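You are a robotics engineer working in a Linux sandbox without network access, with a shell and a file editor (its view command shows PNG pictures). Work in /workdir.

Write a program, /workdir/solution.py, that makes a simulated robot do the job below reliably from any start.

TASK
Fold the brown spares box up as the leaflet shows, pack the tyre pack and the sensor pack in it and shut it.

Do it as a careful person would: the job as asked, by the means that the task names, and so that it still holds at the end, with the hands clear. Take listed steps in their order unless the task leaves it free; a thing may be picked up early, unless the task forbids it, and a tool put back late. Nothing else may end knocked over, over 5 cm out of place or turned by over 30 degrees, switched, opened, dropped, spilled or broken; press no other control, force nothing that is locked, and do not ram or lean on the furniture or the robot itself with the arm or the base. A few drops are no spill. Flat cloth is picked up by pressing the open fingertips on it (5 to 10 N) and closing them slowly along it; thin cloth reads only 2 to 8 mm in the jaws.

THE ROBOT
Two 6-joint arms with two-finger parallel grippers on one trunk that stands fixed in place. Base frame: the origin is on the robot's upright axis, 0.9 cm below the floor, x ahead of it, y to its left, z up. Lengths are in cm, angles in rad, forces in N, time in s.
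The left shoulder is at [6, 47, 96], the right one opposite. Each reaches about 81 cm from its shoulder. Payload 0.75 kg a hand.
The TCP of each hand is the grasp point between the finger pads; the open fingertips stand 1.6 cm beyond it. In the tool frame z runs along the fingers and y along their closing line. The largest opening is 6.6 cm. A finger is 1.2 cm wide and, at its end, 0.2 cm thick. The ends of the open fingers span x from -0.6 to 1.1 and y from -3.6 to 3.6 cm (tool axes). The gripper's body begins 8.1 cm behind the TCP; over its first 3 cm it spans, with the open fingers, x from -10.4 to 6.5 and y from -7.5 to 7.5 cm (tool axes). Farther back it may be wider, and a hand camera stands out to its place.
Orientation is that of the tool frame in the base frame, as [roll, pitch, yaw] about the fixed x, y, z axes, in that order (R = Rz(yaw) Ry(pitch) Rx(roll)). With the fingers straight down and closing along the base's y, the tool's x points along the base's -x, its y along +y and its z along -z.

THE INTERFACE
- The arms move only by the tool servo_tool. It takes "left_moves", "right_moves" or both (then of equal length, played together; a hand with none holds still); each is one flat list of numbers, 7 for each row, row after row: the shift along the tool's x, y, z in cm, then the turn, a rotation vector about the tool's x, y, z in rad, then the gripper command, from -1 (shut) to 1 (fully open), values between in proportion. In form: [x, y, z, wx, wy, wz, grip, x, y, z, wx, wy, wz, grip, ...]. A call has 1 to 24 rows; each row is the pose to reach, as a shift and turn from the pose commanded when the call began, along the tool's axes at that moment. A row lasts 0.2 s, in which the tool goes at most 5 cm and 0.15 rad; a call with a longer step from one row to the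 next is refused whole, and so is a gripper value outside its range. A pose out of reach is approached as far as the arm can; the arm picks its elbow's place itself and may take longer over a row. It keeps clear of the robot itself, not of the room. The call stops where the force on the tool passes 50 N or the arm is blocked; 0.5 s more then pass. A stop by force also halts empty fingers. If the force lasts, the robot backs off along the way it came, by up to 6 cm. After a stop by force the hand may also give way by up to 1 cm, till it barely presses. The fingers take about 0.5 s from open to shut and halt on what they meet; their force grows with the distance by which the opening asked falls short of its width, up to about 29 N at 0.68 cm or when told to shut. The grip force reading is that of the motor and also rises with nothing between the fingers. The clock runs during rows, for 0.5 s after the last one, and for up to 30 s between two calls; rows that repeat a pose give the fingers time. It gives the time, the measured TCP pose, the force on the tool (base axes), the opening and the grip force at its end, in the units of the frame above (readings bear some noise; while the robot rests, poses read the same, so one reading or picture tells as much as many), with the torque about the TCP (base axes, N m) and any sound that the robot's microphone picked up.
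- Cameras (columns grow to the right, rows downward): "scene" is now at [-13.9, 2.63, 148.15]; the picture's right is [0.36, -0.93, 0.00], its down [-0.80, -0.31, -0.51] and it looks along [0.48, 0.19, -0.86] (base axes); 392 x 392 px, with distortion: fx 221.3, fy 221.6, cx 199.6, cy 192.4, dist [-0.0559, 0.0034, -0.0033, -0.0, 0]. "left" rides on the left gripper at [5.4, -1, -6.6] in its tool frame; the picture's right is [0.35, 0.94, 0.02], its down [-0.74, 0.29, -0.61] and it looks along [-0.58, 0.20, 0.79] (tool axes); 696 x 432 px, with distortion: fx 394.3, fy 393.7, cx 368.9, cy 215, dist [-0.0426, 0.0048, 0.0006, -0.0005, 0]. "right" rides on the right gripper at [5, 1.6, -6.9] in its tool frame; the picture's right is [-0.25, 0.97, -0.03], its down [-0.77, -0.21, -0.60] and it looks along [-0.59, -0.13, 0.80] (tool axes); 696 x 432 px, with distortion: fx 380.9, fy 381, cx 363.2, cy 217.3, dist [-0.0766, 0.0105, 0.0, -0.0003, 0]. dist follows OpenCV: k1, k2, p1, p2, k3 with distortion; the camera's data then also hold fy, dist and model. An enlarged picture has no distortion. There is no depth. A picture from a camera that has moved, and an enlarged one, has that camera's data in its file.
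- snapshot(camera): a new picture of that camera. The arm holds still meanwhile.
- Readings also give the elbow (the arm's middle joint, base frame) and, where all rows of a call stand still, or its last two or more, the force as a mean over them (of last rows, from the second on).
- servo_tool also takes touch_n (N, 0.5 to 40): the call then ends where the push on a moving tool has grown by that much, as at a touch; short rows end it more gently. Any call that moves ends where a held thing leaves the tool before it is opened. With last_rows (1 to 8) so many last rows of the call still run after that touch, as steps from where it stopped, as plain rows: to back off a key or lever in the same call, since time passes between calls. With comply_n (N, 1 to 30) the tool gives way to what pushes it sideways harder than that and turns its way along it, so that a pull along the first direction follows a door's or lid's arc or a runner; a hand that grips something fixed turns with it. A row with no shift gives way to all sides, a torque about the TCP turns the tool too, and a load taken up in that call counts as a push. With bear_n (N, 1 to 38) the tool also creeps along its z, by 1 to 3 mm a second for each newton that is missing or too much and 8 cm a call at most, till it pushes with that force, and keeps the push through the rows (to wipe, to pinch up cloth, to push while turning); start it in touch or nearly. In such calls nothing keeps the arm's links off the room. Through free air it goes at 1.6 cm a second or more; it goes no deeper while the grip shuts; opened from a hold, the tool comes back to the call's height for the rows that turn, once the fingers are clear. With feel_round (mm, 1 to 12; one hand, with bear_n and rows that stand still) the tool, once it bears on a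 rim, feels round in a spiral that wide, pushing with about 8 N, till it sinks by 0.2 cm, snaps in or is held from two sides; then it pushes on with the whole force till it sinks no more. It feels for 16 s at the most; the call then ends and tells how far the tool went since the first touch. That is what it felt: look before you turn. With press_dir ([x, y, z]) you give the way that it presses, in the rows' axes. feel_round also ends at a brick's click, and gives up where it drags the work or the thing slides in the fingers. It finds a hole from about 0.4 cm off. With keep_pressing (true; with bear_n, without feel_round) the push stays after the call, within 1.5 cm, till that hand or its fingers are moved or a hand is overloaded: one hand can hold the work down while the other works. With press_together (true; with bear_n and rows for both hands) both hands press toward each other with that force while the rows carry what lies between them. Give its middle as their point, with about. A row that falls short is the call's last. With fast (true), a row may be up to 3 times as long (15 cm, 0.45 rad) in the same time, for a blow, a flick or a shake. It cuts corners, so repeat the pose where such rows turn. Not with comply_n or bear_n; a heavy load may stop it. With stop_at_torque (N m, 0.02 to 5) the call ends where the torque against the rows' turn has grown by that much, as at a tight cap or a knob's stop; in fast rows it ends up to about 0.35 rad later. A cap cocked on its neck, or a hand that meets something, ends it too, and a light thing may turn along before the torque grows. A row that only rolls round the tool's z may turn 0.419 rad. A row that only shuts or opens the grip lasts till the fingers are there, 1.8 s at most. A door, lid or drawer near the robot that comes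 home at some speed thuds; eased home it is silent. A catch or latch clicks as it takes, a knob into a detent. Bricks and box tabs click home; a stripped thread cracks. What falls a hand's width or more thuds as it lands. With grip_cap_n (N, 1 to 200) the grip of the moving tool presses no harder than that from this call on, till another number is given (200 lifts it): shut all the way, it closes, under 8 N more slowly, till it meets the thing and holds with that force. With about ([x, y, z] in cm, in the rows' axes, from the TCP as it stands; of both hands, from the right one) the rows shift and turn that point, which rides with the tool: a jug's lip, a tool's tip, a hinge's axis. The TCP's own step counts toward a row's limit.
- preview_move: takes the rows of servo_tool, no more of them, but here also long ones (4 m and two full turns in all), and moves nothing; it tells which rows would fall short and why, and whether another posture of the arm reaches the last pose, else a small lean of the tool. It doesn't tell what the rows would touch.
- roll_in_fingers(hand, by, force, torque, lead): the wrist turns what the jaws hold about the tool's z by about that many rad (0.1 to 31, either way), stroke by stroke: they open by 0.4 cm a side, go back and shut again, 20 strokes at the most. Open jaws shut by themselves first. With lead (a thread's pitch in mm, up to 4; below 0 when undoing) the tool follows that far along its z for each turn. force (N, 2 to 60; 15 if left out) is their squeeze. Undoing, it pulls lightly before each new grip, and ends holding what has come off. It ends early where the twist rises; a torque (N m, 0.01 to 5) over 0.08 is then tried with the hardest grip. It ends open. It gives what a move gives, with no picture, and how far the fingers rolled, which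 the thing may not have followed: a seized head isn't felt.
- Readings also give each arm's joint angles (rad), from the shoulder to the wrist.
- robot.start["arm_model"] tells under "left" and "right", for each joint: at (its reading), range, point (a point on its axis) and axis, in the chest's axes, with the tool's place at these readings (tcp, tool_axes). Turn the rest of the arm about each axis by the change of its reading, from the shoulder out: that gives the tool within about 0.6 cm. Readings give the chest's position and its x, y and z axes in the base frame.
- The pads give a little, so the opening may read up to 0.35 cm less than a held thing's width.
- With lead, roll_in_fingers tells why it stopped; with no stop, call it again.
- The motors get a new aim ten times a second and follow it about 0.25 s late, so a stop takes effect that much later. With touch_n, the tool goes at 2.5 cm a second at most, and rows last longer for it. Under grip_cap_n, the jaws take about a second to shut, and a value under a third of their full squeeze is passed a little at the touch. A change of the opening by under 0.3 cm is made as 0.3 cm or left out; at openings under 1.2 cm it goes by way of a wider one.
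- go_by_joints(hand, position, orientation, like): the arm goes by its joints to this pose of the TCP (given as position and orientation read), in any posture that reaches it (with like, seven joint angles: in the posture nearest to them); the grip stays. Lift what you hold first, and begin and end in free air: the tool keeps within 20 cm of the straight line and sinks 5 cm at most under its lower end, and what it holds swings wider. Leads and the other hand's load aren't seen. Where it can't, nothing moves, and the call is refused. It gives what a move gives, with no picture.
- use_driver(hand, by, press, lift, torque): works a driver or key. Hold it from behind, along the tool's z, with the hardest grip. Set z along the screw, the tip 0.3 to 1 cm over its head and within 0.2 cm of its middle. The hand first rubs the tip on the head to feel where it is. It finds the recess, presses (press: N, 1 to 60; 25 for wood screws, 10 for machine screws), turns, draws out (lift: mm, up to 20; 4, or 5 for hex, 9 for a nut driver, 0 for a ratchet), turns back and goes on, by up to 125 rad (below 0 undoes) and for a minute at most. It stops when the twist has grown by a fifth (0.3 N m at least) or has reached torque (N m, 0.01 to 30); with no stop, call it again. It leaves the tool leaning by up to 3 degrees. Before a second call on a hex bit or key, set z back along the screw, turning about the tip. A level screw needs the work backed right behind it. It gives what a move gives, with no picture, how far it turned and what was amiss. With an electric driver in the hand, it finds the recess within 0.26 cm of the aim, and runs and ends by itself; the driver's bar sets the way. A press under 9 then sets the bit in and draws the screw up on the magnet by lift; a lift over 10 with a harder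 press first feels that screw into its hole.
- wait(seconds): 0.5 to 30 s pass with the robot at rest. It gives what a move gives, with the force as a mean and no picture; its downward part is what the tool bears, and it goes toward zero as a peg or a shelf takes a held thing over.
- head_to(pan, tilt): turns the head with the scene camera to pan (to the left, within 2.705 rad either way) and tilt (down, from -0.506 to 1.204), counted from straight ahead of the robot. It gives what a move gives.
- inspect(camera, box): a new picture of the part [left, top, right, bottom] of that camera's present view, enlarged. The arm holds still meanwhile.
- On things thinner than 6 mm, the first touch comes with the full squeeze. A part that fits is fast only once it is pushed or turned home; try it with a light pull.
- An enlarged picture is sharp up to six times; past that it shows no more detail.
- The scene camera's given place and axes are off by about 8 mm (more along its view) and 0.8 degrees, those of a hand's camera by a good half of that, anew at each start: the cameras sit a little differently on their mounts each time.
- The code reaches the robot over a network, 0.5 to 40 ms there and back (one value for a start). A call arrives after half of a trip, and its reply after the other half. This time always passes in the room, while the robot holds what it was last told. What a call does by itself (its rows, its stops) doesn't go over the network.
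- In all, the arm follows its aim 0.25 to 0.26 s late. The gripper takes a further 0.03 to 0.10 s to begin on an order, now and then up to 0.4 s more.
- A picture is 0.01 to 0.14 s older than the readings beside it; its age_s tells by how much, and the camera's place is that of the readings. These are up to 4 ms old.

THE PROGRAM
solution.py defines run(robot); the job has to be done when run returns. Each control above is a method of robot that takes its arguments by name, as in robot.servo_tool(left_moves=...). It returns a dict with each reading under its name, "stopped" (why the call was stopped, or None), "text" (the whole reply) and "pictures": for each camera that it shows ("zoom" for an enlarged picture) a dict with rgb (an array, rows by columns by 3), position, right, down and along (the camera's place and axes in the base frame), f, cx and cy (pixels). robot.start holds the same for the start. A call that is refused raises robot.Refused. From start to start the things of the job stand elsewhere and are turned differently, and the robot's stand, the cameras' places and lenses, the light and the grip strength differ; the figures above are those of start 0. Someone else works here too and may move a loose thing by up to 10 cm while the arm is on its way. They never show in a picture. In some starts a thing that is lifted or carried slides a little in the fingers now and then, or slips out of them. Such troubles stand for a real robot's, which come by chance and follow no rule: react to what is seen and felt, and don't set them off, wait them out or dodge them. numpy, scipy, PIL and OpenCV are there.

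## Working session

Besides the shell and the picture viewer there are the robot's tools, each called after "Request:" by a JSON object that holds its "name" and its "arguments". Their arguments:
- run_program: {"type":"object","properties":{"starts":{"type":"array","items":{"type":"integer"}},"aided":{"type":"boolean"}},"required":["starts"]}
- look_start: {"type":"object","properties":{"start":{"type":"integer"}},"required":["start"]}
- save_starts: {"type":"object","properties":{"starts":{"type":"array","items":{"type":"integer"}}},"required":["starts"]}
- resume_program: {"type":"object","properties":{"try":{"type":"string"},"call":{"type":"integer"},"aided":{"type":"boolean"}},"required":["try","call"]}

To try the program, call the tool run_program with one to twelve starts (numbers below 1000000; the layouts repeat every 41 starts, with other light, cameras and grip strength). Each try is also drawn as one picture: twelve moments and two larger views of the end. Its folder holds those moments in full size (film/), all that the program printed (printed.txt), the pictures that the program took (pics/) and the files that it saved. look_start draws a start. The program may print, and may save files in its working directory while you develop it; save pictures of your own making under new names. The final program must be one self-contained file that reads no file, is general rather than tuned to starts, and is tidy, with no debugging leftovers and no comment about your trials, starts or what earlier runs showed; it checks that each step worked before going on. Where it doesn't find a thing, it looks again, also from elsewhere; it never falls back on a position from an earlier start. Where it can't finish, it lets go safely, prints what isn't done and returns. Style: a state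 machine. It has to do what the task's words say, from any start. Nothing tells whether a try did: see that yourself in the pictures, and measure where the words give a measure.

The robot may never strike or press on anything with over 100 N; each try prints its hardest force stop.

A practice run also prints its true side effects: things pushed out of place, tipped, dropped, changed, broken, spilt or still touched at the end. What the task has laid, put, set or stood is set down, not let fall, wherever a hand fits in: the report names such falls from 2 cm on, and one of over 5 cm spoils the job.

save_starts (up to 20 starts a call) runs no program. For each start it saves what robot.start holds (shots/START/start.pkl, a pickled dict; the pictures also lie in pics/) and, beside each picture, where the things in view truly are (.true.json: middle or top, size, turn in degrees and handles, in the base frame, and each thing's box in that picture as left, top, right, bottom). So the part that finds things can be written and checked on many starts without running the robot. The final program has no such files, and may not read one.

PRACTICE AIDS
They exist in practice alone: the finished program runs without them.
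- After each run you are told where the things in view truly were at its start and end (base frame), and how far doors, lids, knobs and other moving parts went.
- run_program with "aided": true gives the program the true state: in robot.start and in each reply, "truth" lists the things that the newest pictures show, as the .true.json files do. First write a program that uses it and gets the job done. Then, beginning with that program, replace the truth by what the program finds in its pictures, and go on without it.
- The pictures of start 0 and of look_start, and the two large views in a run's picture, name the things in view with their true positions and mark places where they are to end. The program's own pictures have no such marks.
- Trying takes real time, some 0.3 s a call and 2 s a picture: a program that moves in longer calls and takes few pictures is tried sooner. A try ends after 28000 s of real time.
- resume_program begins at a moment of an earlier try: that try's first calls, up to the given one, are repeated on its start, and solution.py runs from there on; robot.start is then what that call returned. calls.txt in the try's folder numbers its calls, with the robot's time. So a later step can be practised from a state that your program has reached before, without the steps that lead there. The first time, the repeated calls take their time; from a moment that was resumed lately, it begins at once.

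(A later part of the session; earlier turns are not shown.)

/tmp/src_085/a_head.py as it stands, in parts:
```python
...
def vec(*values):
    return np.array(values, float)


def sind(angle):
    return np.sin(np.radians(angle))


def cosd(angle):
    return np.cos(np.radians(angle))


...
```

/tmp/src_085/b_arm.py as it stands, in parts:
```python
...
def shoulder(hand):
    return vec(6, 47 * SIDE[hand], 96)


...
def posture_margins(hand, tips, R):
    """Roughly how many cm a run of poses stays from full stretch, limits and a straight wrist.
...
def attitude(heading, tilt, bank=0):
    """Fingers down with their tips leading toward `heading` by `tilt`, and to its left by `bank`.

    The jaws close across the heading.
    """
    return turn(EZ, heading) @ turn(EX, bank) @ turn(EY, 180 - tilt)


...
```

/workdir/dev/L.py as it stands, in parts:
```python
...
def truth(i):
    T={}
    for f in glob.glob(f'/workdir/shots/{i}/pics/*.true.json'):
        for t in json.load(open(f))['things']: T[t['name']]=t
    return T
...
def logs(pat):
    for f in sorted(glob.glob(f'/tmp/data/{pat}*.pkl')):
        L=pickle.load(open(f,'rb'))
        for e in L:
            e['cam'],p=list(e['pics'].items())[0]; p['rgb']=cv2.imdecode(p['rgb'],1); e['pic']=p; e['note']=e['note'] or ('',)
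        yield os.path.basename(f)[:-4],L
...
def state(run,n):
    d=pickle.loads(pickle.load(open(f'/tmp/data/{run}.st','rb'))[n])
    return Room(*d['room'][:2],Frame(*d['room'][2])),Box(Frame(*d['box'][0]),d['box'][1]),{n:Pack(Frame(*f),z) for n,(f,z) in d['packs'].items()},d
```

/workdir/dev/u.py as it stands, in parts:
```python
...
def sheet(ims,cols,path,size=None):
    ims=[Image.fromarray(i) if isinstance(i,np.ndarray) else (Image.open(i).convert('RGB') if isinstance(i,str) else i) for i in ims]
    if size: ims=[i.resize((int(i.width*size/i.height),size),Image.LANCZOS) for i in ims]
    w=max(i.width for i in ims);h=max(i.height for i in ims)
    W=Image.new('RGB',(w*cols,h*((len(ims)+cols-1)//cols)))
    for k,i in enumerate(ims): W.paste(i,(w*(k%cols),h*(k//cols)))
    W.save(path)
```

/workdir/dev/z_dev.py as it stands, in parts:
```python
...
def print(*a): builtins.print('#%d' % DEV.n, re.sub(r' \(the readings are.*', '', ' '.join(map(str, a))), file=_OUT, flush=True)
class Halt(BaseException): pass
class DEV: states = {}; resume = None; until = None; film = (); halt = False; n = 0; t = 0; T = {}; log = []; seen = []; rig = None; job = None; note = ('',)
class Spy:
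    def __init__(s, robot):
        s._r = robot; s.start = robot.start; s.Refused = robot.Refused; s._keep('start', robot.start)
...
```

```bash
cd /workdir && cat src/f_rig.py; sed -n '1,75p' src/c_box.py
```

```text
# ---------------------------------------------------------------- moving and looking

FULL_OPENING = 6.6
FULL_GRIP = 200
ROWS_PER_CALL = 24


@dataclass(frozen=True)
class Fly:
    """A hand goes through free air to a key pose."""
    hand: str
    key: Key

    @property
    def paths(self):
        return {self.hand: [self.key]}


@dataclass(frozen=True)
class Move:
    """Hands follow key poses together, in rows of at most `stride` cm and `swing` degrees."""
    paths: dict
    stride: float = 1.5
    swing: float = 5.2
    still_rows: int = 1
    dwell: float = 0.0
    grip: float = FULL_GRIP
    bearing: float = 0.0
    carrying: bool = False
    unless_clicked: bool = False


@dataclass(frozen=True)
class Check:
    """The job makes sure of something, by its method of this name, before the script goes on."""
    name: str
    paths: dict = field(default_factory=dict)


def move(hand, *keys, **manner):
    return Move({hand: keys}, **manner)


def keys_of(script, hand):
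    return [key for step in script for key in step.paths.get(hand, ())]


def placed(script, frame):
    """A script whose key poses are given in a frame, taken to that frame's parent."""
    return [Fly(step.hand, step.key.placed(frame)) if isinstance(step, Fly) else
            replace(step, paths={hand: [key.placed(frame) for key in path]
                                 for hand, path in step.paths.items()}) for step in script]


def parked(hand):
    return Key(vec(31, 50 * SIDE[hand], 98), attitude(0, 0))


class Rig:
    """The robot, with its arms and its cameras corrected as far as they are calibrated."""

    def __init__(self, robot):
        self.robot = robot
        self.arms = {hand: Arm(hand) for hand in SIDE}
        self.room = self.overview = self.readings = None
        self.scene_error = BASE
        self.card_colours = {}
        self.clicks = 0
        self.note(robot.start)

    def note(self, reply):
        if 'left_position' in reply:
            self.readings = reply
            for hand, arm in self.arms.items():
                arm.read_joints = np.delete(reply[f'{hand}_joint angles'], 2)
        self.clicks += sum(line.count('click') for line in re.findall('heard:.*', reply['text']))

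    def call(self, control, **arguments):
        try:
            reply = getattr(self.robot, control)(**arguments)
        except self.robot.Refused as refusal:
            raise Trouble(f'{control} was refused: {refusal}') from None
        self.note(reply)
        return reply

    def tips(self, hand):
        """Where the fingertips are now."""
        tool = self.arms[hand].tool()
        return Key(tool(FINGERTIP), tool.R, max(self.readings[f'{hand}_width'], 0))

    def flight_margin(self, hand, stations):
        """By how much a way in joint angles keeps clear, or at least as clear as its ends."""
        way = np.concatenate([np.linspace(a, b, 9) for a, b in zip(stations, stations[1:])])
        hull = np.array([links(hand, joints)[0](FINGERTIP + np.r_[HAND_HULL, [[0, 0, 0]]])
                         for joints in way + self.arms[hand].zero_errors])
        margins = (self.room.off_leaflet(hull).min(1) - 4,
                   hull[..., 2].min(1) - self.room.height - 10)
        return min(margin.min() - min(0, margin[0], margin[-1]) + 0.5 for margin in margins)

    def route(self, hand, goal):
        start = self.arms[hand].read_joints
        if self.room is None or self.flight_margin(hand, [start, goal]) > 0:
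            return []
        bends = itertools.product((0, 0.15, -0.15), (0, -0.15, -0.3, -0.5), (0, 0.25, 0.5))
        for bend in sorted(bends, key=norm):
            station = np.clip((start + goal) / 2 + (*bend, 0, 0, 0), JOINT_LOW, JOINT_HIGH)
            if self.flight_margin(hand, [start, station, goal]) > 0:
                return [station]
        raise Trouble(f'the {hand} hand has no clear way')

    def hop(self, hand, joints, tool=None, splits=2):
        """Goes straight in joint angles; a way that is refused as a whole is tried in halves."""
        tool = tool or links(hand, joints)[0]
        try:
            reply = self.call('go_by_joints', hand=hand, position=tool.p.tolist(),
                              orientation=Rotation.from_matrix(tool.R).as_euler('xyz').tolist(),
                              like=np.insert(joints, 2, 0).tolist())
        except Trouble:
            if not splits:
                raise
            self.hop(hand, (self.arms[hand].read_joints + joints) / 2, None, splits - 1)
            return self.hop(hand, joints, tool, splits - 1)
        if reply['stopped']:
            raise Trouble(reply['stopped'])

    def fly(self, hand, key, keys_to_come=()):
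        arm = self.arms[hand]
        arm.choose_wrist([key, *keys_to_come])
        goal, arm.key = arm.joints_for(key), None
        for station in self.route(hand, goal):
            self.hop(hand, station)
        arm.aimed_joints = arm.read_joints
        tool = arm.command_for(key)
        self.hop(hand, goal, tool)
        arm.commanded, arm.key = tool, key.opened(self.tips(hand).opening)

    def take_over(self, hand):
        """Goes on from where the hand is, after a stop has dropped its last command."""
        arm = self.arms[hand]
        arm.commanded = links(hand, arm.read_joints)[0]
        if arm.key is None:
            arm.key, arm.aimed_joints = self.tips(hand), arm.read_joints

    def start_afresh(self, hand):
        """Forgets where the hand was meant to be, and gives where it is."""
        self.arms[hand].key = None
        self.take_over(hand)
        return self.arms[hand].key

    def rows_for(self, step):
        """For each row, each moving hand's tool pose to ask for and its opening."""
        rows = []
        for index in range(max(map(len, step.paths.values()))):
            legs = {hand: (self.arms[hand].key, path[min(index, len(path) - 1)])
                    for hand, path in step.paths.items()}
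            count = max(1, *(int(np.ceil(max(
                norm(b.p - a.p) / step.stride, np.degrees(norm(rotvec(a.R.T @ b.R))) / step.swing,
                norm(b.push - a.push) / 6) - 1e-6)) for a, b in legs.values()))
            for part in np.arange(1, count + 1) / count:
                rows.append({})
                for hand, (a, b) in legs.items():
                    key, arm = a.toward(b, part), self.arms[hand]
                    push_change = (b.push - a.push) / count * (norm(b.p - a.p) < 0.01)
                    rows[-1][hand], arm.key = (arm.command_for(key, push_change), key.opening), b
        return rows + rows[-1:] * step.still_rows

    def eased(self, rows):
        """The rows, with more put in wherever one lies too far from the one before."""
        last, result = {hand: self.arms[hand].commanded for hand in rows[0]}, []
        for row in rows:
            changes = {hand: last[hand].change_to(tool) for hand, (tool, _) in row.items()}
            count = 1 + int(max(max(norm(c[:3]) / 4.5, norm(c[3:]) / 8.4) for c in changes.values()))
            result += [{hand: (last[hand].nudged(changes[hand] * part / count), row[hand][1])
                        for hand in row} for part in range(1, count + 1)]
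            last = {hand: tool for hand, (tool, _) in row.items()}
        return result

    def resumed(self, rows):
        """The rows to go on with after a stop, which has also eased a hand that only holds."""
        busy = {hand: (arm.commanded, arm.key.opening) for hand, arm in self.arms.items()
                if hand in rows[0] or not self.is_parked(hand)}
        for hand in busy:
            self.take_over(hand)
        return self.eased([{**busy, **row} for row in rows])

    def follow(self, step):
        rows = self.eased(self.rows_for(step))
        while rows:
            batch, moves = rows[:ROWS_PER_CALL], dict(bear_n=step.bearing) if step.bearing else {}
            for hand in batch[0]:
                arm, numbers = self.arms[hand], []
                for tool, opening in (row[hand] for row in batch):
                    change = arm.commanded.change_to(tool)
                    numbers += [*change[:3], *np.radians(change[3:]),
                                np.clip(2 * opening / FULL_OPENING - 1, -1, 1)]
                moves[f'{hand}_moves'], arm.commanded = list(map(float, numbers)), batch[-1][hand][0]
            stopped = self.call('servo_tool', grip_cap_n=step.grip, **moves)['stopped']
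            if stopped and (step.carrying or 'held thing' not in stopped):
                raise Trouble(stopped)
            if stopped:
                at_row = re.search(r'row (\d+)', stopped)
                rows = self.resumed(rows[(int(at_row[1]) if at_row else len(batch)) - 1:])
            else:
                rows = rows[ROWS_PER_CALL:]
        if step.dwell:
            self.call('wait', seconds=float(np.clip(step.dwell, 0.5, 30)))

    def play(self, script, checker=None):
        for step in script:
            if isinstance(step, Check):
                getattr(checker, step.name)()
            elif isinstance(step, Fly):
                self.fly(step.hand, step.key, keys_of(script, step.hand))
            elif not (step.unless_clicked and self.clicks >= TABS):
                self.follow(step)

    def is_parked(self, hand):
        return norm(self.tips(hand).p - parked(hand).p) < 4

    def back_off(self, hand):
        """Eases the hand's push and its grip, and draws it out the way that its fingers point."""
        now = self.start_afresh(hand)
        gripping = now.opening > 0.15 and self.readings[f'{hand}_grasp_force'] > 2
        loose = now.opened(min(now.opening + 1.5 * gripping, FULL_OPENING))
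        for back, up in ((14, 0), (8, 4), (0, 10), (3, 3)):
            out = replace(loose, p=loose.p - back * loose.R[:, 2] + up * EZ)
            if self.room.hand_margin(hand, *stacked([out])) > 0:
                return self.follow(move(hand, loose, loose, loose, out))

    def cover_arms(self, picture):
        for hand, arm in self.arms.items():
            tool, points, _ = links(hand, arm.read_joints + arm.zero_errors)
            scale = picture.focal[0] / norm(tool.p - picture.camera.p)
            picture.cover(tool(FINGERTIP + np.r_[HAND_HULL, [[0, 3.6, 0], [0, -3.6, 0]]]), int(1.5 * scale))
            picture.cover(points[2:4], int(6 * scale))

    def park(self):
        for hand in SIDE:
            if not self.is_parked(hand):
                self.fly(hand, parked(hand))

    def look_around(self):
        self.overview = Picture(self.call('snapshot', camera='scene')['pictures']['scene'])
        self.overview.camera @= self.scene_error
        return self.overview

    def look_at(self, points, border):
        """An enlarged scene picture of the points, with a border in cm."""
        pixels = self.overview.project(np.concatenate(
            [points + border * way for way in (EX, -EX, EY, -EY)]))
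        size = self.overview.rgb.shape[0]
        half = min(np.ptp(pixels, axis=0).max(), size) / 2
        middle = np.clip((pixels.min(0) + pixels.max(0)) / 2, half, size - half)
        part = [int(edge) for edge in (*(middle - half), *(middle + half))]
        picture = Picture(self.call('inspect', camera='scene', box=part)['pictures']['zoom'])
        picture.camera @= self.scene_error
        return picture

    def look_from(self, hand):
        """A picture from a hand's camera with the fingers covered, and the camera's given mount."""
        picture = Picture(self.call('snapshot', camera=hand)['pictures'][hand])
        arm, half = self.arms[hand], self.tips(hand).opening / 2
        mount = links(hand, arm.read_joints)[0].inverse() @ picture.camera
        picture.camera = (arm.tool() @ mount).nudged(arm.camera_error)
        tip, middle, root = (list(itertools.product(width, (half, outside), [depth]))
                             for width, outside, depth in (((-0.6, 1.1), half + 0.3, 1.6),
                                                           ((-1.6, 2.0), half + 2.4, -3.4),
                                                           ((-2.0, 2.4), 0.6 * half + 4, -5)))
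        for side, corners in itertools.product((1, -1), (tip + middle, middle + root)):
            picture.cover(arm.tool()(corners * vec(1, side, 1)), 18)
        return picture, mount


# ---------------------------------------------------------------- the box

CARD = 0.3
HALF_BASE = 8.65
SIDE_HEIGHT = 5.27
EAR_HINGE = 8.3
WALL_HEIGHT = 5.3
WALL_TOP = 0.68
INNER_WALL = 5.02
LID_LENGTH = 16.25
HALF_LID = 8.2
WING_WIDTH = 4.42
LID_HINGE = HALF_BASE + WALL_HEIGHT
FLAP_HINGE = LID_HINGE + LID_LENGTH
FLAP_WIDTH = 4.3
TABS = 2
ACROSS = {'near': -1, 'far': 1}
ALONG = {'front': -1, 'back': 1}


@dataclass(frozen=True)
class Panel:
    """A panel as it lies in the flat blank. Its outline begins and ends on its crease."""
    parent: str
    outward: np.ndarray
    outline: np.ndarray

    def rim(self, spacing=0.35):
        """Points along the outline in the middle of the card, and the outline's direction."""
        points, directions = [], []
        for a, b in zip(self.outline[:-1], self.outline[1:]):
            length = norm(b - a)
            for reach in np.arange(0.3, length - 0.25, spacing):
                points.append(a + (b - a) * reach / length)
                directions.append((b - a) / length)
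        return np.array(points), np.array(directions)


def cut_blank():
    def panel(parent, outward, corners, flip=(1, 1)):
        return Panel(parent, outward, np.c_[np.array(corners) * flip, [CARD / 2] * len(corners)])

    def mirrored(*half):
        return [*half, *((-u, v) for u, v in reversed(half))]

    panels = {
        'base': panel('', EY, mirrored((8.65, -8.65), (8.65, 8.65))),
        'front wall': panel('base', -EY, mirrored((8.77, -8.65), (8.77, -13.97))),
        'wall top': panel('front wall', -EY, mirrored((8.35, -13.97), (8.35, -14.65))),
        'inner wall': panel('wall top', -EY, mirrored(
            (8.35, -14.65), (8.08, -19.67), (6.5, -19.67), (6.3, -19.97), (3.2, -19.97),
            (3, -19.67))),
        'back wall': panel('base', EY, mirrored((8.62, 8.65), (8.62, 13.95))),
        'lid': panel('back wall', EY, mirrored((8.2, 13.95), (8.2, 30.2))),
        'flap': panel('lid', EY, mirrored((7.67, 30.2), (6.5, 34.5))),
    }
    for side, s in ACROSS.items():
        panels[f'{side} side'] = panel(
            'base', s * EX, [(8.65, -8.3), (13.92, -8.3), (13.92, 8.3), (8.65, 8.3)], (s, 1))
        panels[f'{side} wing'] = panel(
            'lid', s * EX, [(8.2, 29.4), (12.62, 27.7), (12.62, 19.45), (11.1, 16.5),
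                            (10, 15.35), (9.15, 14.75), (8.2, 14.55)], (s, 1))
        for end, e in ALONG.items():
            panels[f'{side} {end} ear'] = panel(
                f'{side} side', e * EY,
                [(8.97, 8.3), (8.97, 14.25), (12.75, 14.25), (13.73, 12.35), (13.73, 8.3)], (s, e))
    return panels


PANELS = cut_blank()
RIMS = {name: panel.rim() for name, panel in PANELS.items()}
CHART_CELLS, CHART_CORNER = 25, vec(-15, -21)


def chart_blank():
```

```bash
cd /workdir && cat dev/f; cat dev/L.py; ls runs/104_start18/pics | tail -8; tail -n 45 runs/104_start5/calls.txt | cut -c1-150 | head -30; ls runs/104_start5/pics | tail -32
```

```text
#!/usr/bin/env python3
# f run [cols] [size] [slice] [note]: contact sheet of a run's film pictures
import sys; sys.path.insert(0,'/workdir/dev')
from L import *
a=sys.argv[1:]+[None]*5; S=int(a[2] or 300); ims=[]
for name,Lg in logs(a[0]):
    E=[e for e in Lg if e['note'] and e['note'][0]==(a[4] or 'film')]
    if a[3]: E=eval('E['+a[3]+']') if ':' in a[3] else [e for e in E if e['n'] in eval(a[3]+',')]
    for e in E:
        im=cv2.resize(e['pic']['rgb'],(S,S),interpolation=cv2.INTER_AREA if S<392 else cv2.INTER_CUBIC); cv2.putText(im,str(e['n']),(3,14),0,.5,(255,255,0)); ims.append(im)
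sheet(ims,int(a[1] or 5),'/tmp/a.png'); print(len(ims))
# loads the program's sources for offline work
import sys,glob,pickle,json,os,time,types
sys.path.insert(0,'/workdir/dev')
from u import load,sheet
for _f in sorted(glob.glob('/workdir/src/[a-y]_*.py')): exec(compile(open(_f).read(),_f,'exec'))
np.set_printoptions(precision=2,suppress=True,linewidth=170)
if os.path.exists('/tmp/a.png'): os.remove('/tmp/a.png')
def draw(pic,*sets,scale=1):
    im=np.clip(pic.rgb*(1-.3*pic.covered[...,None]*vec(0,1,1)),0,255).astype(np.uint8); im=cv2.resize(im,None,fx=scale,fy=scale,interpolation=cv2.INTER_CUBIC)
    for P,c in zip(sets,[(255,0,0),(0,0,255),(255,255,0),(0,255,255),(255,0,255)]):
        for x in pic.project(P): cv2.circle(im,tuple(np.clip(((x+.5)*scale-.5)*8,-9999,99999).round().astype(int).tolist()),7,c,-1,cv2.LINE_AA,3)
    return im
def truth(i):
    T={}
    for f in glob.glob(f'/workdir/shots/{i}/pics/*.true.json'):
        for t in json.load(open(f))['things']: T[t['name']]=t
    return T
def tplace(t,dz=None): return Frame.level(*t['centre'][:2],t['foot_top_z'][0],t['yaw'])
def logs(pat):
    for f in sorted(glob.glob(f'/tmp/data/{pat}*.pkl')):
        L=pickle.load(open(f,'rb'))
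        for e in L:
            e['cam'],p=list(e['pics'].items())[0]; p['rgb']=cv2.imdecode(p['rgb'],1); e['pic']=p; e['note']=e['note'] or ('',)
        yield os.path.basename(f)[:-4],L
class DEV: T={}; seen=[]
_s=open('/workdir/dev/z_dev.py').read(); exec(_s[_s.index('def true_place'):_s.index('_run =')])
def tp(e): DEV.T=e['T']; DEV.seen=e['seen']; return true_place()
def fake(e,cal=False):
    r=dict(e['readings']); r['pictures']={e['cam']:e['pic']}
    rig=Rig(types.SimpleNamespace(start=r,snapshot=lambda **k:r,Refused=KeyError))
    if cal:
        for h,a in rig.arms.items(): a.zero_errors,a.camera_error=e['cal'][h]
    return rig
def spic(e):
    p=Picture(e['pic']); p.camera=p.camera@Frame(*e['se2']) if 'se2' in e else Frame(*e['scene_error'])@p.camera; return p
def ebox(e): return Box(Frame.level(*e['box'][0],e['box'][1]),e['box'][2])
def state(run,n):
    d=pickle.loads(pickle.load(open(f'/tmp/data/{run}.st','rb'))[n])
    return Room(*d['room'][:2],Frame(*d['room'][2])),Box(Frame(*d['box'][0]),d['box'][1]),{n:Pack(Frame(*f),z) for n,(f,z) in d['packs'].items()},d
566_right.json
566_right.png
569_zoom.json
569_zoom.png
570_zoom.json
570_zoom.png
572_zoom.json
572_zoom.png
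576 1044.2 s servo_tool
577 1047.0 s servo_tool
578 1049.0 s go_by_joints
579 1050.9 s go_by_joints
580 1050.9 s inspect
581 1053.4 s inspect
582 1053.5 s inspect
583 1053.6 s inspect
584 1056.1 s go_by_joints
585 1057.4 s servo_tool
586 1059.0 s servo_tool
587 1061.7 s servo_tool
588 1063.6 s servo_tool
589 1065.6 s go_by_joints
590 1065.6 s inspect
591 1067.0 s inspect
592 1067.1 s inspect
593 1067.2 s inspect
594 1067.3 s inspect
595 1067.4 s inspect
596 1067.5 s inspect
597 1067.7 s inspect
598 1069.2 s head_to
599 1069.2 s snapshot
600 1069.3 s inspect
601 1069.3 s inspect
602 1069.5 s inspect
603 1069.6 s inspect
604 1069.7 s inspect
605 1071.6 s head_to
658_zoom.json
658_zoom.png
659_zoom.json
659_zoom.png
661_scene.json
661_scene.png
662_zoom.json
662_zoom.png
663_zoom.json
663_zoom.png
664_zoom.json
664_zoom.png
665_zoom.json
665_zoom.png
667_scene.json
667_scene.png
668_zoom.json
668_zoom.png
669_zoom.json
669_zoom.png
670_zoom.json
670_zoom.png
671_zoom.json
671_zoom.png
672_zoom.json
672_zoom.png
673_zoom.json
673_zoom.png
674_zoom.json
674_zoom.png
675_zoom.json
675_zoom.png
```

```bash
cd /workdir && ls runs/104_start5/pics | grep png | tail -36 | head -22 | tr '\n' ' '; cat > /tmp/v.py <<'E'
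import sys; sys.path.insert(0,'/workdir/dev')
from L import *
ims=[]
for name,Lg in logs('104_start5'):
    E=[e for e in Lg if 580<e['n']<604]
    print([(e['n'],e['cam'],e['note'][0]) for e in E])
    for e in E:
        im=e['pic']['rgb'].copy(); cv2.putText(im,str(e['n']),(3,30),0,1,(255,255,0),2); ims.append(im)
for name,Lg in logs('104_start18'):
    E=[e for e in Lg if 452<e['n']<460]
    print([(e['n'],e['cam'],e['note'][0]) for e in E])
    for e in E:
        im=e['pic']['rgb'].copy(); cv2.putText(im,str(e['n']),(3,30),0,1,(255,255,0),2); ims.append(im)
sheet(ims,5,'/tmp/a.png',240)
E
python3 /tmp/v.py
```

```text
618_zoom.png 619_zoom.png 620_zoom.png 622_zoom.png 635_zoom.png 636_zoom.png 637_zoom.png 638_zoom.png 645_zoom.png 646_zoom.png 647_zoom.png 648_zoom.png 649_zoom.png 650_zoom.png 651_zoom.png 652_zoom.png 654_scene.png 655_zoom.png 656_zoom.png 657_zoom.png 658_zoom.png 659_zoom.png [(581, 'zoom', 'extra'), (582, 'zoom', 'see_packs'), (583, 'zoom', 'see_packs'), (590, 'zoom', 'see_box'), (591, 'zoom', 'see_packs'), (592, 'zoom', 'see_packs'), (593, 'zoom', 'see_packs'), (594, 'zoom', 'see_packs'), (595, 'zoom', 'see_packs'), (596, 'zoom', 'see_packs'), (597, 'zoom', 'see_packs'), (599, 'scene', 'see_packs'), (600, 'zoom', 'see_packs'), (601, 'zoom', 'see_packs'), (602, 'zoom', 'see_packs'), (603, 'zoom', 'see_packs')]
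[(453, 'zoom', 'see_packs'), (454, 'zoom', 'see_packs'), (457, 'right', 'check_pack_unmoved')]
```

View /tmp/a.png

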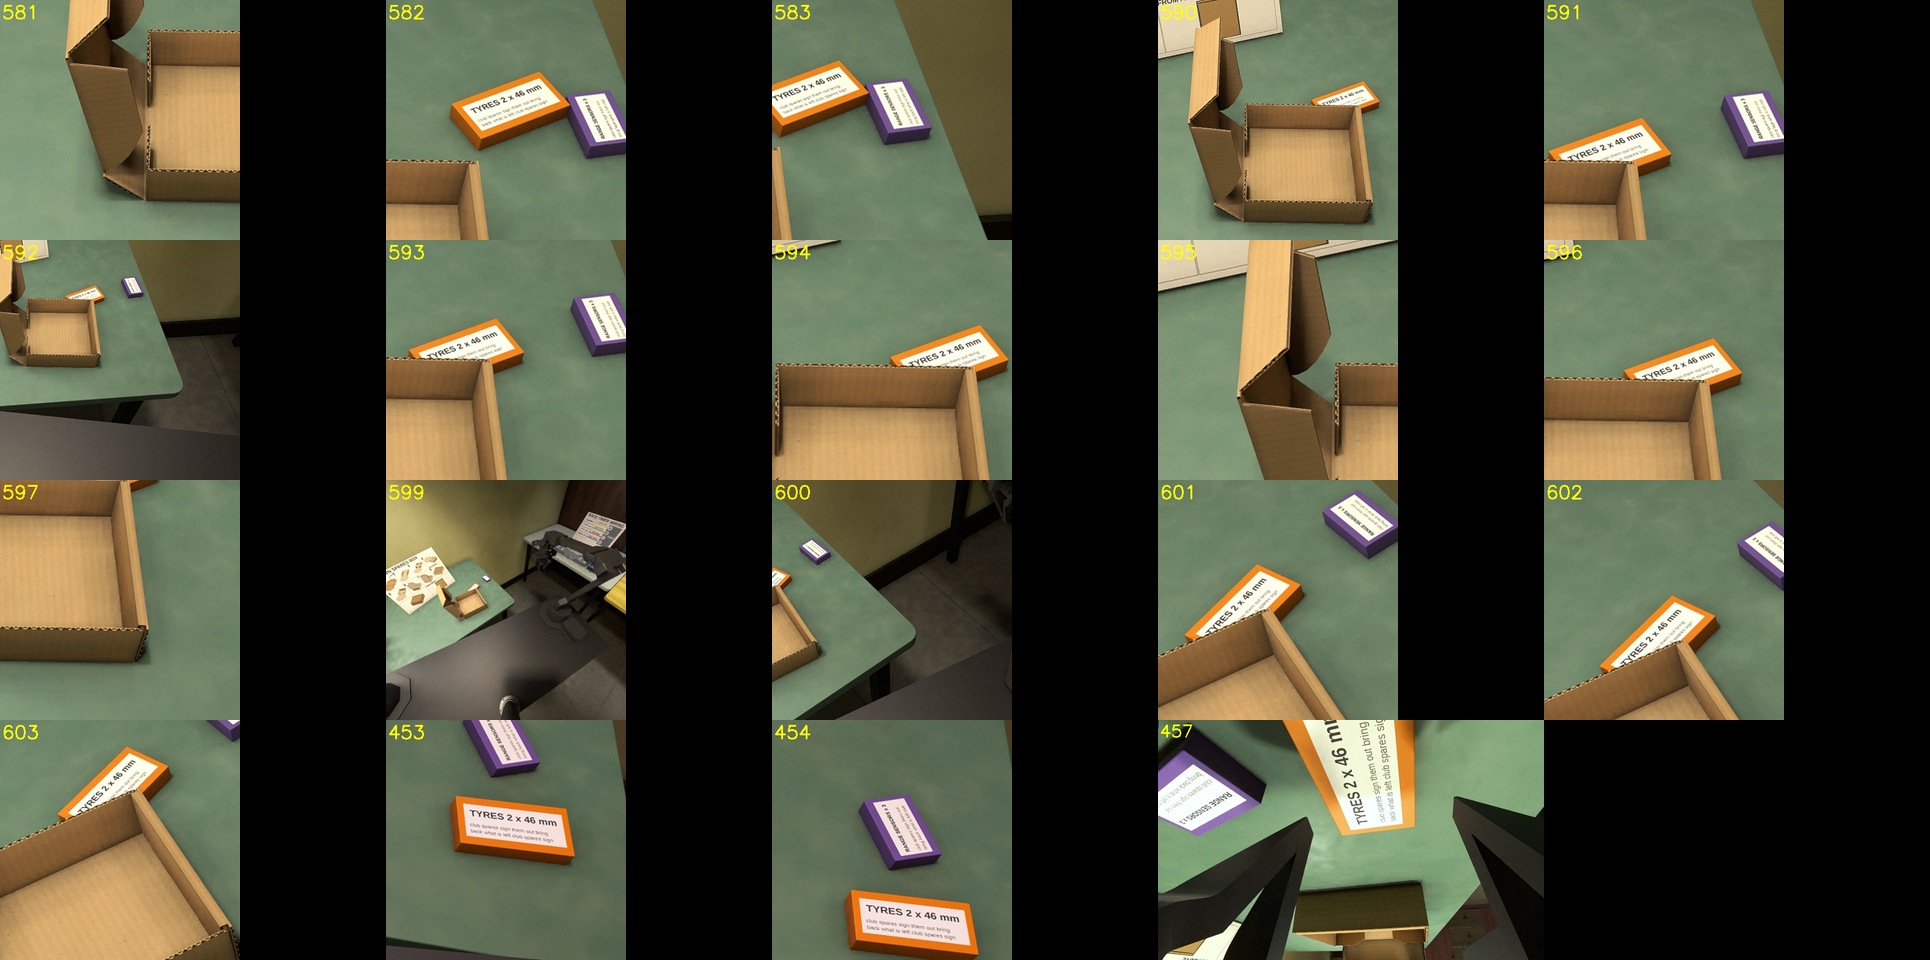

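```bash
cd /workdir && sed -n '1,75p' src/d_see.py; grep -n "def posture_margins" -A24 src/b_arm.py; grep -n "def attitude" -A8 src/b_arm.py; grep -n "OVER_" src/h_scripts.py | head -3; cat > /tmp/v.py <<'E'
import sys; sys.path.insert(0,'/workdir/dev')
from L import *
room,box,packs,d=state('104_start5',583)
print(room.height,room.table)
for h in (0.55,4,10.5):
  for rel in (0,30,60,90):
    row=[]
    for tilt,bank in ((0,0),(10,0),(22,0),(35,0),(45,0),(55,0),(0,10),(22,10),(35,10),(45,10)):
        rs=np.arange(40,85,.5); best=0
        for b in {bank,-bank}:
            R=attitude(20+rel,tilt,b)
            tips=np.array([[shoulder('right')*vec(1,1,0)+vec(r*cosd(20),r*sind(20),room.height+h)] for r in rs])
            m=posture_margins('right',tips,np.broadcast_to(R,(len(rs),1,3,3))).max(0)
            best=max(best,rs[m>0].max(initial=0))
        row.append(best)
    print(h,rel,row)
for i in range(20):
    T=truth(i) if glob.glob(f'/workdir/shots/{i}') else truth(i+41)
    print(i,[(n[:4],np.round(t['centre'][:2]).tolist(),round(t['yaw'])) for n,t in T.items() if 'pack' in n])
E
python3 /tmp/v.py
```

```text
# ---------------------------------------------------------------- seeing

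PLATFORM_EDGE, PLATFORM_TOP = 17.7, 83.0
CAMERA_DOUBT = vec(0.8, 0.8, 1.3, 0.8, 0.8, 0.8)


class Picture:
    """A picture with its lens and its camera's frame (x right, y down, z ahead)."""

    def __init__(self, data):
        axes = np.stack([data['right'], data['down'], data['along']], 1)
        self.camera = Frame(vec(*data['position']), rotation(rotvec(axes)))
        self.focal = vec(data['f'], data.get('fy', data['f']))
        self.centre = vec(data['cx'], data['cy'])
        self.distortion = vec(*data.get('dist', np.zeros(5)))
        self.rgb = cv2.GaussianBlur(np.asarray(data['rgb'], np.float32), (0, 0), 0.7)
        red, green, blue = np.moveaxis(np.log(self.rgb + 6), -1, 0)
        self.redness, self.blueness, self.light = red - green, blue - green, (red + green) / 2
        # Glare bleaches the card, so what is very bright counts as warm, too.
        glare = np.clip((self.rgb[..., 1] - 195) / 40, 0, 1)
        self.warmth = self.redness - 0.35 * self.blueness + 0.15 * glare
        self.covered = np.zeros(red.shape, np.float32)

    def project(self, points, camera=None):
        local = (camera or self.camera).local(points)
        flat = local[..., :2] / np.maximum(local[..., 2:], 0.5)
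        k1, k2, p1, p2, _ = self.distortion
        x, y = np.moveaxis(np.clip(flat, -1.4, 1.4), -1, 0)
        r2 = np.minimum(x * x + y * y, 2)
        skew = np.stack([2 * p1 * x * y + p2 * (r2 + 2 * x * x),
                         p1 * (r2 + 2 * y * y) + 2 * p2 * x * y], -1)
        return (flat * (1 + k1 * r2 + k2 * r2 * r2)[..., None] + skew) * self.focal + self.centre

    def edge_axes(self, points, out):
        """For points on edges: their pixels, and unit steps along the edges and out across them."""
        pixels, directions = self.project(points), np.cross(out, points - self.camera.p)
        along = self.project(points + 0.05 * directions / norm(directions)[:, None]) - pixels
        along /= norm(along)[:, None] + 1e-9
        normals = along[:, ::-1] * (1, -1)
        outward = (normals * (self.project(points + 0.05 * out) - pixels)).sum(1)
        return pixels, along, normals * np.sign(outward)[:, None]

    def on_level(self, pixels, height):
        """The points at this height that the pixels show."""
        flat = (np.asarray(pixels, float) - self.centre) / self.focal
        flat = cv2.undistortPoints(flat.reshape(-1, 1, 2), np.eye(3), self.distortion)[:, 0]
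        rays = np.c_[flat, np.ones(len(flat))] @ self.camera.R.T
        return self.camera.p + rays * (height - self.camera.p[2]) / rays[:, 2:]

    @staticmethod
    def read(image, pixels, outside=0):
        grid = np.asarray(pixels, np.float32).reshape(len(pixels), -1, 2)
        values = cv2.remap(image, grid, None, cv2.INTER_LINEAR, borderValue=outside)
        return values.reshape(pixels.shape[:-1])

    def shows(self, points):
        """Whether points are in the picture, and hidden by neither the platform nor the fingers."""
        eye = self.camera.p
        part = (PLATFORM_TOP - points[..., 2]) / max(eye[2] - points[..., 2].max(), 1)
        behind = points[..., 0] + np.minimum(part * (eye[0] - points[..., 0]), 0) < PLATFORM_EDGE + 1
        return ~behind & (self.read(self.covered, self.project(points), outside=1) < 0.01)

    def cover(self, corners, margin):
        hull = cv2.convexHull(np.clip(self.project(corners), -5000, 5000).astype(np.int32))
        cv2.fillPoly(self.covered, [hull], 1)
        cv2.polylines(self.covered, [hull], True, 1, 2 * margin)


def level_grid(x_range, y_range, height, cell):
    x, y = np.meshgrid(np.arange(*x_range, cell), np.arange(*y_range, cell), indexing='ij')
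    return np.stack([x, y, np.full(x.shape, height)], -1)


def disc(radius):
    return cv2.getStructuringElement(cv2.MORPH_ELLIPSE, (2 * radius + 1,) * 2)
62:def posture_margins(hand, tips, R):
63-    """Roughly how many cm a run of poses stays from full stretch, limits and a straight wrist.
64-
65-    The run goes along the last axis of the poses. The margins are for the plain wrist, then for
66-    the flipped one.
67-    """
68-    plain, spare = solve_arm(hand, tips, R)
69-    common = np.minimum.reduce([spare - 0.6, 25 * (2.7 - plain[..., 2]), 15 * (plain[..., 4] - 0.1)])
70-    margins = []
71-    for joints in (plain, with_wrist_flipped(plain)):
72-        to_limit = np.minimum(joints - JOINT_LOW, JOINT_HIGH - joints).min(-1)
73-        wraps = np.ptp(joints, axis=-2).max(-1) > 4.5
74-        margins.append(np.minimum(common, 25 * (to_limit - 0.08)).min(-1) - 20 * wraps)
75-    return np.array(margins)
76-
77-
78-def weight_torques(tool, points, axes):
79-    top, elbow, wrist = points[0], points[2], points[3]
80-    masses = [(1, (top + elbow) / 2, 0.8), (2, elbow + 0.35 * (wrist - elbow), 0.35),
81-              (3, elbow + 0.8 * (wrist - elbow), 0.45), (4, wrist + tool.R @ vec(0, 0, 4), 0.2),
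82-              (5, wrist + tool.R @ vec(-1.5, 0, 9), 0.6)]
83-    torques = np.zeros(6)
84-    for joint, centre, kg in masses:
85-        torques[:joint + 1] -= np.cross(axes, centre - points)[:joint + 1, 2] * kg * 0.0981
86-    return torques
89:def attitude(heading, tilt, bank=0):
90-    """Fingers down with their tips leading toward `heading` by `tilt`, and to its left by `bank`.
91-
92-    The jaws close across the heading.
93-    """
94-    return turn(EZ, heading) @ turn(EX, bank) @ turn(EY, 180 - tilt)
95-
96-
97-def tip_drop(R):
438:OVER_CARD, OVER_WALLS = 0.7, 6.8
480:    tilts = (22, 10, 0, 35) + (40, -45) * (lift < OVER_WALLS)
74.2846292619451 [[ 89.5 -21.5]
 [ 89.5   3.5]
 [ 84.5  56.5]
 [ 78.   86.5]
 [ 56.   92.5]
 [ 24.5  87.5]
 [ 23.5   0.5]
 [ 30.5 -30.5]
 [ 33.  -32.5]]
0.55 0 [np.float64(58.5), np.float64(62.5), np.float64(66.5), np.float64(70.0), np.float64(72.0), np.float64(68.5), np.float64(58.5), np.float64(66.0), np.float64(69.5), np.float64(71.5)]
0.55 30 [np.float64(58.5), np.float64(62.0), np.float64(65.0), np.float64(68.0), np.float64(69.5), np.float64(69.5), np.float64(60.5), np.float64(67.0), np.float64(69.5), np.float64(71.0)]
0.55 60 [np.float64(58.5), np.float64(60.5), np.float64(62.0), np.float64(63.0), np.float64(62.5), np.float64(61.5), np.float64(62.0), np.float64(65.0), np.float64(65.5), np.float64(65.0)]
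0.55 90 [np.float64(59.0), np.float64(58.5), np.float64(58.0), np.float64(56.5), np.float64(54.5), np.float64(52.0), np.float64(62.5), np.float64(61.5), np.float64(59.5), np.float64(57.0)]
4 0 [np.float64(59.0), np.float64(63.0), np.float64(67.0), np.float64(71.0), np.float64(73.0), np.float64(74.5), np.float64(59.0), np.float64(67.0), np.float64(71.0), np.float64(73.0)]
4 30 [np.float64(59.0), np.float64(62.5), np.float64(66.0), np.float64(69.0), np.float64(70.5), np.float64(71.5), np.float64(61.0), np.float64(67.5), np.float64(70.5), np.float64(72.0)]
4 60 [np.float64(59.5), np.float64(61.0), np.float64(62.5), np.float64(64.0), np.float64(64.0), np.float64(63.5), np.float64(62.5), np.float64(66.0), np.float64(66.5), np.float64(66.5)]
4 90 [np.float64(59.5), np.float64(59.0), np.float64(58.5), np.float64(57.5), np.float64(56.0), np.float64(54.0), np.float64(63.0), np.float64(62.0), np.float64(60.5), np.float64(58.5)]
10.5 0 [np.float64(58.5), np.float64(62.5), np.float64(67.0), np.float64(71.5), np.float64(74.5), np.float64(76.5), np.float64(58.5), np.float64(67.0), np.float64(71.5), np.float64(74.5)]
10.5 30 [np.float64(58.5), np.float64(62.0), np.float64(66.0), np.float64(69.5), np.float64(72.0), np.float64(73.5), np.float64(60.5), np.float64(68.0), np.float64(71.5), np.float64(73.5)]
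10.5 60 [np.float64(59.0), np.float64(60.5), np.float64(62.5), np.float64(64.5), np.float64(65.5), np.float64(66.0), np.float64(62.0), np.float64(66.0), np.float64(67.5), np.float64(68.0)]
10.5 90 [np.float64(59.0), np.float64(59.0), np.float64(58.5), np.float64(58.0), np.float64(57.5), np.float64(56.5), np.float64(62.5), np.float64(62.0), np.float64(61.0), np.float64(60.0)]
0 [('tyre', [38.0, -7.0], -103), ('sens', [56.0, 6.0], 43)]
1 [('tyre', [38.0, -15.0], -71), ('sens', [34.0, -27.0], -150)]
2 [('tyre', [48.0, -8.0], 109), ('sens', [36.0, -5.0], 66)]
3 [('tyre', [35.0, -28.0], -159), ('sens', [58.0, -32.0], 72)]
4 [('tyre', [52.0, -23.0], 84), ('sens', [35.0, -28.0], -169)]
5 [('tyre', [55.0, -0.0], -55), ('sens', [48.0, -4.0], 80)]
6 [('tyre', [42.0, -17.0], -90), ('sens', [31.0, -14.0], -113)]
7 [('tyre', [34.0, -20.0], 132), ('sens', [41.0, -7.0], -6)]
8 [('tyre', [33.0, -25.0], -146), ('sens', [36.0, -15.0], -180)]
9 [('tyre', [52.0, -16.0], 43), ('sens', [46.0, -28.0], 82)]
10 [('tyre', [40.0, -26.0], -67), ('sens', [53.0, -5.0], 99)]
11 [('tyre', [39.0, -25.0], 79), ('sens', [53.0, -13.0], -177)]
12 [('tyre', [48.0, -22.0], 15), ('sens', [34.0, -0.0], 176)]
13 [('tyre', [50.0, -22.0], -26), ('sens', [30.0, -18.0], 65)]
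14 [('tyre', [54.0, -4.0], 147), ('sens', [30.0, -19.0], -178)]
15 [('tyre', [47.0, -19.0], 137), ('sens', [58.0, -12.0], 85)]
16 [('tyre', [24.0, -22.0], 13), ('sens', [50.0, -15.0], 137)]
17 [('tyre', [51.0, -18.0], 11), ('sens', [30.0, -17.0], -112)]
18 [('tyre', [34.0, -36.0], -93), ('sens', [40.0, -24.0], 104)]
19 [('tyre', [44.0, -14.0], -33), ('sens', [33.0, -37.0], 112)]
```

```bash
cd /workdir && sed -n '88,168p' src/c_box.py; sed -n '340,445p' src/h_scripts.py; cat dev/ed.py dev/rs
```

```text
    return CHART[cells[..., 1], cells[..., 0]]


def top_edges():
    """Points on the flat blank's upper cut edges, and their directions with the card to the left."""
    points, directions = (np.concatenate(part) for part in zip(*RIMS.values()))
    left, right = (charted(points + way * np.cross(EZ, directions)) > 0 for way in (0.15, -0.15))
    parts = [(points[left != right], np.where(left[:, None], directions, -directions)[left != right])]
    for a, b in ((2.93, 6.55), (-6.55, -2.93)):
        slot = np.c_[[(a, -7.72), (b, -7.72), (b, -8.16), (a, -8.16)], [CARD / 2] * 4]
        parts.append(Panel('', EY, slot).rim())
    points, directions = (np.concatenate(part) for part in zip(*parts))
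    return points + CARD / 2 * EZ, directions


def outline_strokes(spacing=0.8):
    """Short strokes round the panels, with each one's panel and whether it runs along the crease."""
    strokes = []
    for number, panel in list(enumerate(PANELS.values()))[1:]:
        for side, (a, b) in enumerate(zip(np.roll(panel.outline, 1, 0), panel.outline)):
            points = np.linspace(a, b, int(norm(b - a) / spacing) + 2)
            strokes += [(ends, number, side == 0) for ends in zip(points, points[1:])]
    return map(np.array, zip(*strokes))


CHART = chart_blank()
STROKES, STROKE_PANELS, STROKE_ON_CREASE = outline_strokes()
CORNERS = np.array([np.resize(panel.outline[:, None] + np.outer((-0.5, 0.5), CARD * EZ), (24, 3))
                    for panel in PANELS.values()])
TOP_EDGES = top_edges()


def carried_by(name):
    """A panel and all that turn with it."""
    return [name] + [carried for child, panel in PANELS.items() if panel.parent == name
                     for carried in carried_by(child)]


class Box:
    """The box at a place, with each crease folded by an angle."""

    def __init__(self, place, angles=None):
        self.place = place
        self.angles = {**dict.fromkeys(PANELS, 0.0), **(angles or {})}
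        self.frames = {}
        for name, panel in PANELS.items():
            self.frames[name] = self.frames.get(panel.parent, place) @ Frame.hinged(
                panel.outline[0], np.cross(panel.outward, EZ), self.angles[name])

    def at(self, place):
        return Box(place, self.angles)

    def folded(self, angles):
        return Box(self.place, {**self.angles, **angles})

    def rims(self, names=PANELS):
        """Points on the panels' outlines, with the outline's direction and the panel's normal."""
        parts = [(self.frames[name](RIMS[name][0]), RIMS[name][1] @ self.frames[name].R.T,
                  np.tile(self.frames[name].R[:, 2], (len(RIMS[name][0]), 1))) for name in names]
        return [np.concatenate(part) for part in zip(*parts)]

    def depth(self, eye, targets, layers=(0, CARD)):
        """Where the rays from the eye meet card, in parts of the way to the targets, or inf."""
        origins, turns = stacked(self.frames.values())
        starts, rays = (eye - origins)[:, None] @ turns, (targets.reshape(-1, 3) - eye) @ turns
        parts = (vec(*layers)[:, None, None] - starts[..., 2]) / (rays[..., 2] + 1e-9)
        met = charted(starts + parts[..., None] * rays) == np.arange(1, len(PANELS) + 1)[:, None]
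        return np.where(met & (parts > 0), parts, np.inf).min((0, 1)).reshape(targets.shape[:-1])

    def silhouette(self, eye, names=PANELS):
        """Points of these panels on the box's outline as the eye sees it, and the way out."""
        points, directions, normals = self.rims(names)
        across = np.cross(directions, points - eye)
        across /= norm(across)[:, None]
        free = [np.isinf(self.depth(eye, points + way * vec(0.25, 0.5, 0.8)[:, None, None] * across))
                .all(0) for way in (1, -1)]
        out = np.where(free[0][:, None], across, -across)
        points = points + CARD / 2 * normals * np.sign((normals * out).sum(1))[:, None]
        return points[free[0] != free[1]], out[free[0] != free[1]]


    for tilt in (40, 44):
        hold = hold_key('left', 0, 2.3, tilt, 22)
        yield [*come_down('left', hold), *moves, *go_up('left', hold)]


def astride_front(height, opening, tilt=0):
    return Key(vec(0, -8.3, height), attitude(0, tilt), opening)


def locking(force=23):
    """Pinches the rolled wall together and lets go while pushing down, which seats the tabs in their slots."""
    pinch, loose, steps = astride_front(1.3, 0), astride_front(1.5, 1.8), []
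    pressed = pinch.pushing(0, 0, -force)
    for grip in (FULL_GRIP, 14, FULL_GRIP):
        step = partial(move, 'right', grip=grip, unless_clicked=True)
        steps += [step(pinch, still_rows=5), step(*[pressed] * 4, replace(pressed, opening=1.3), still_rows=3),
                  step(loose)]
    return [*steps, move('right', loose, astride_front(2.8, 3), astride_front(7, 3),
                         front_finger((0, -15, HOVER), opening=3), stride=2)]


def lock_scripts(angles):
    yield [Fly('right', astride_front(HOVER, 5)), UNMOVED,
           move('right', astride_front(HOVER, 5), astride_front(1.2, 5)),
           move('right', *(astride_front(1.2, opening) for opening in (4, 3, 2, 1))), *locking()]


def take_front(height, tilt=0):
    return [Fly('right', astride_front(HOVER, 3.5, tilt)), UNMOVED,
            move('right', astride_front(HOVER, 3.5, tilt), astride_front(height, 3.5, tilt)),
            move('right', astride_front(height, 0, tilt), still_rows=3), Check('check_wall_held')]


def leave_front(key):
    return [move('right', key, *[key.opened(3)] * 3, key.opened(3).raised_to(HOVER), stride=2)]


def held_by_front(moves):
    hold = astride_front(2, 0)
    return [*take_front(2), move('right', hold.pushing(0, 3, -10)), *moves, *leave_front(hold)]


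def from_behind(point, tilt, opening=0.0):
    return Key(vec(*point), attitude(-90, tilt), opening)


def back_wall_scripts(angles, dwell=25):
    """Reaches under the lid, slides down it and stands the back wall upright, to crease it."""
    way_in = [from_behind((0, 36, 20), 45), from_behind((0, 33, 11), 70), from_behind((0, 24, 8.3), 85)]
    yield held_by_front([
        Fly('left', way_in[0]), move('left', *way_in, stride=2, swing=7),
        move('left', from_behind((0, 18, 8), 85), from_behind((0, 12.5, 4.4), 68),
             from_behind((0, 8.7, 4.4), 65), dwell=dwell),
        move('left', from_behind((0, 12.5, 4.6), 68), *way_in[::-1], stride=2, swing=7)])


def shut_scripts(angles):
    """One hand brings the lid over; the other, astride the flap's crease, tucks the flap in."""
    def pushing_lid(wall, lid, reach, tilt):
        return from_behind(on_lid(wall, lid, reach, -0.35), tilt)

    def on_top(lid):
        return on_lid(90, lid, 12.8, -0.15)

    def tucking(lid, flap, push=(0, 0, 0), above=0.0):
        on_flap = (on_lid(90, lid, LID_LENGTH) + 2.7 * backward(90 + lid + flap)
                   + 0.15 * backward(lid + flap))
        return spanning(on_flap + above * EZ, on_top(lid) + above * EZ, push)

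    def from_front(along, height, tilt, opening, heading=90):
        return Key(vec(0, along, height), attitude(heading, tilt), opening)

    back_stop = from_behind((0, 9, 4.3), 65, 6)
    home = spanning((0, -10.2, 5.7), on_top(89.5), (0, 0, -3))
    yield [
        Fly('right', from_front(-14, HOVER, 45, 0)), Fly('left', from_behind((0, 30, 18), 45)), UNMOVED,
        move('right', from_front(-11, 4.3, 65, 6), from_front(-9, 4.3, 65, 6), stride=2.5, swing=7),
        move('left', from_behind((0, 26, 10), 70), from_behind((0, 17, 8.3), 76), stride=2, swing=7),
        move('left', *(pushing_lid(*station) for station in (
            (50, 25, 4.5, 76), (70, 35, 4, 74), (90, 48, 4, 68), (90, 56, 4, 64), (90, 62, 6, 62))), stride=1),
        move('right', from_front(-13, 5, 60, 5.6), from_front(-14, 16, 25, 5.6, 60),
             tucking(60, 55, above=3.5), stride=2.5, swing=7),
        move('right', tucking(60, 55), tucking(65, 55), tucking(69, 55, (0, 0, -1))),
        move('left', from_behind((0, 4, 11), 65), from_behind((0, 12, 10), 65, 5),
             from_behind((0, 11, 4.3), 65, 6), back_stop),
        Move({'right': [tucking(69, 70, (0, 1, -1)), tucking(69, 85, (0, 1, -1)),
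                        tucking(69, 104, (0, 2.5, -1))], 'left': [back_stop.pushing(0, -2, 0)]}),
        *(move('right', tucking(lid, 103, (0, 2.5, -1))) for lid in (73, 76, 78.5)),
        move('right', spanning((0, -9.3, 6.6), on_top(79.5), (0, 0, -2)),
             spanning((0, -10, 6.3), on_top(85), (0, 0, -3)), home, dwell=5),
        move('left', from_behind((0, 13, 5), 65, 6), from_behind((0, 16, HOVER), 55, 6)),
        *go_up('right', home)]


# ---------------------------------------------------------------- moving things, in the base frame

PACK_GRIP = 6
PACK_SEATS = {'tyre pack': Frame.level(-2.5, 0, CARD, 90), 'sensor pack': Frame.level(3.3, 0, CARD, 90)}
OVER_CARD, OVER_WALLS = 0.7, 6.8


def way_between(start, end, count):
    change = start.change_to(end)
    return [start.nudged(part * change) for part in np.linspace(0, 1, count)]


class F:
    def __init__(s,n):
        import glob; s.p=(glob.glob(f'/workdir/src/{n}_*.py') or [f'/workdir/dev/{n}'])[0]; s.s=open(s.p).read()
    def __enter__(s): return s
    def __exit__(s,t,*a):
        if t is None: open(s.p,'w').write(s.s)
    def sub(s,a,b):
        assert s.s.count(a)==1,(s.s.count(a),a); s.s=s.s.replace(a,b)
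    def between(s,a,b,new):
        i=s.s.index(a); j=s.s.index(b,i) if b else len(s.s); s.s=s.s[:i]+new+s.s[j:]
#!/usr/bin/env python3
# rs run call 'python settings' [extra files]: a dev build that goes on from a saved state (run '-' for none)
import sys,glob,pickle,subprocess
run,call,code,*extra=sys.argv[1:]
subprocess.run(['/workdir/dev/mk','dev',*extra])
with open('/workdir/solution.py','a') as f:
    if run!='-':
        d=glob.glob(f'/workdir/runs/{run}*')[0]; g=glob.glob(f'/tmp/data/{run}*.st') or [d+'/states.pkl']; S=pickle.load(open(g[0],'rb'))
        f.write(f'\nDEV.resume={S[int(call)]!r}\nDEV.n={call}\n'); print(d)
    f.write('\n'+code+'\n')
```

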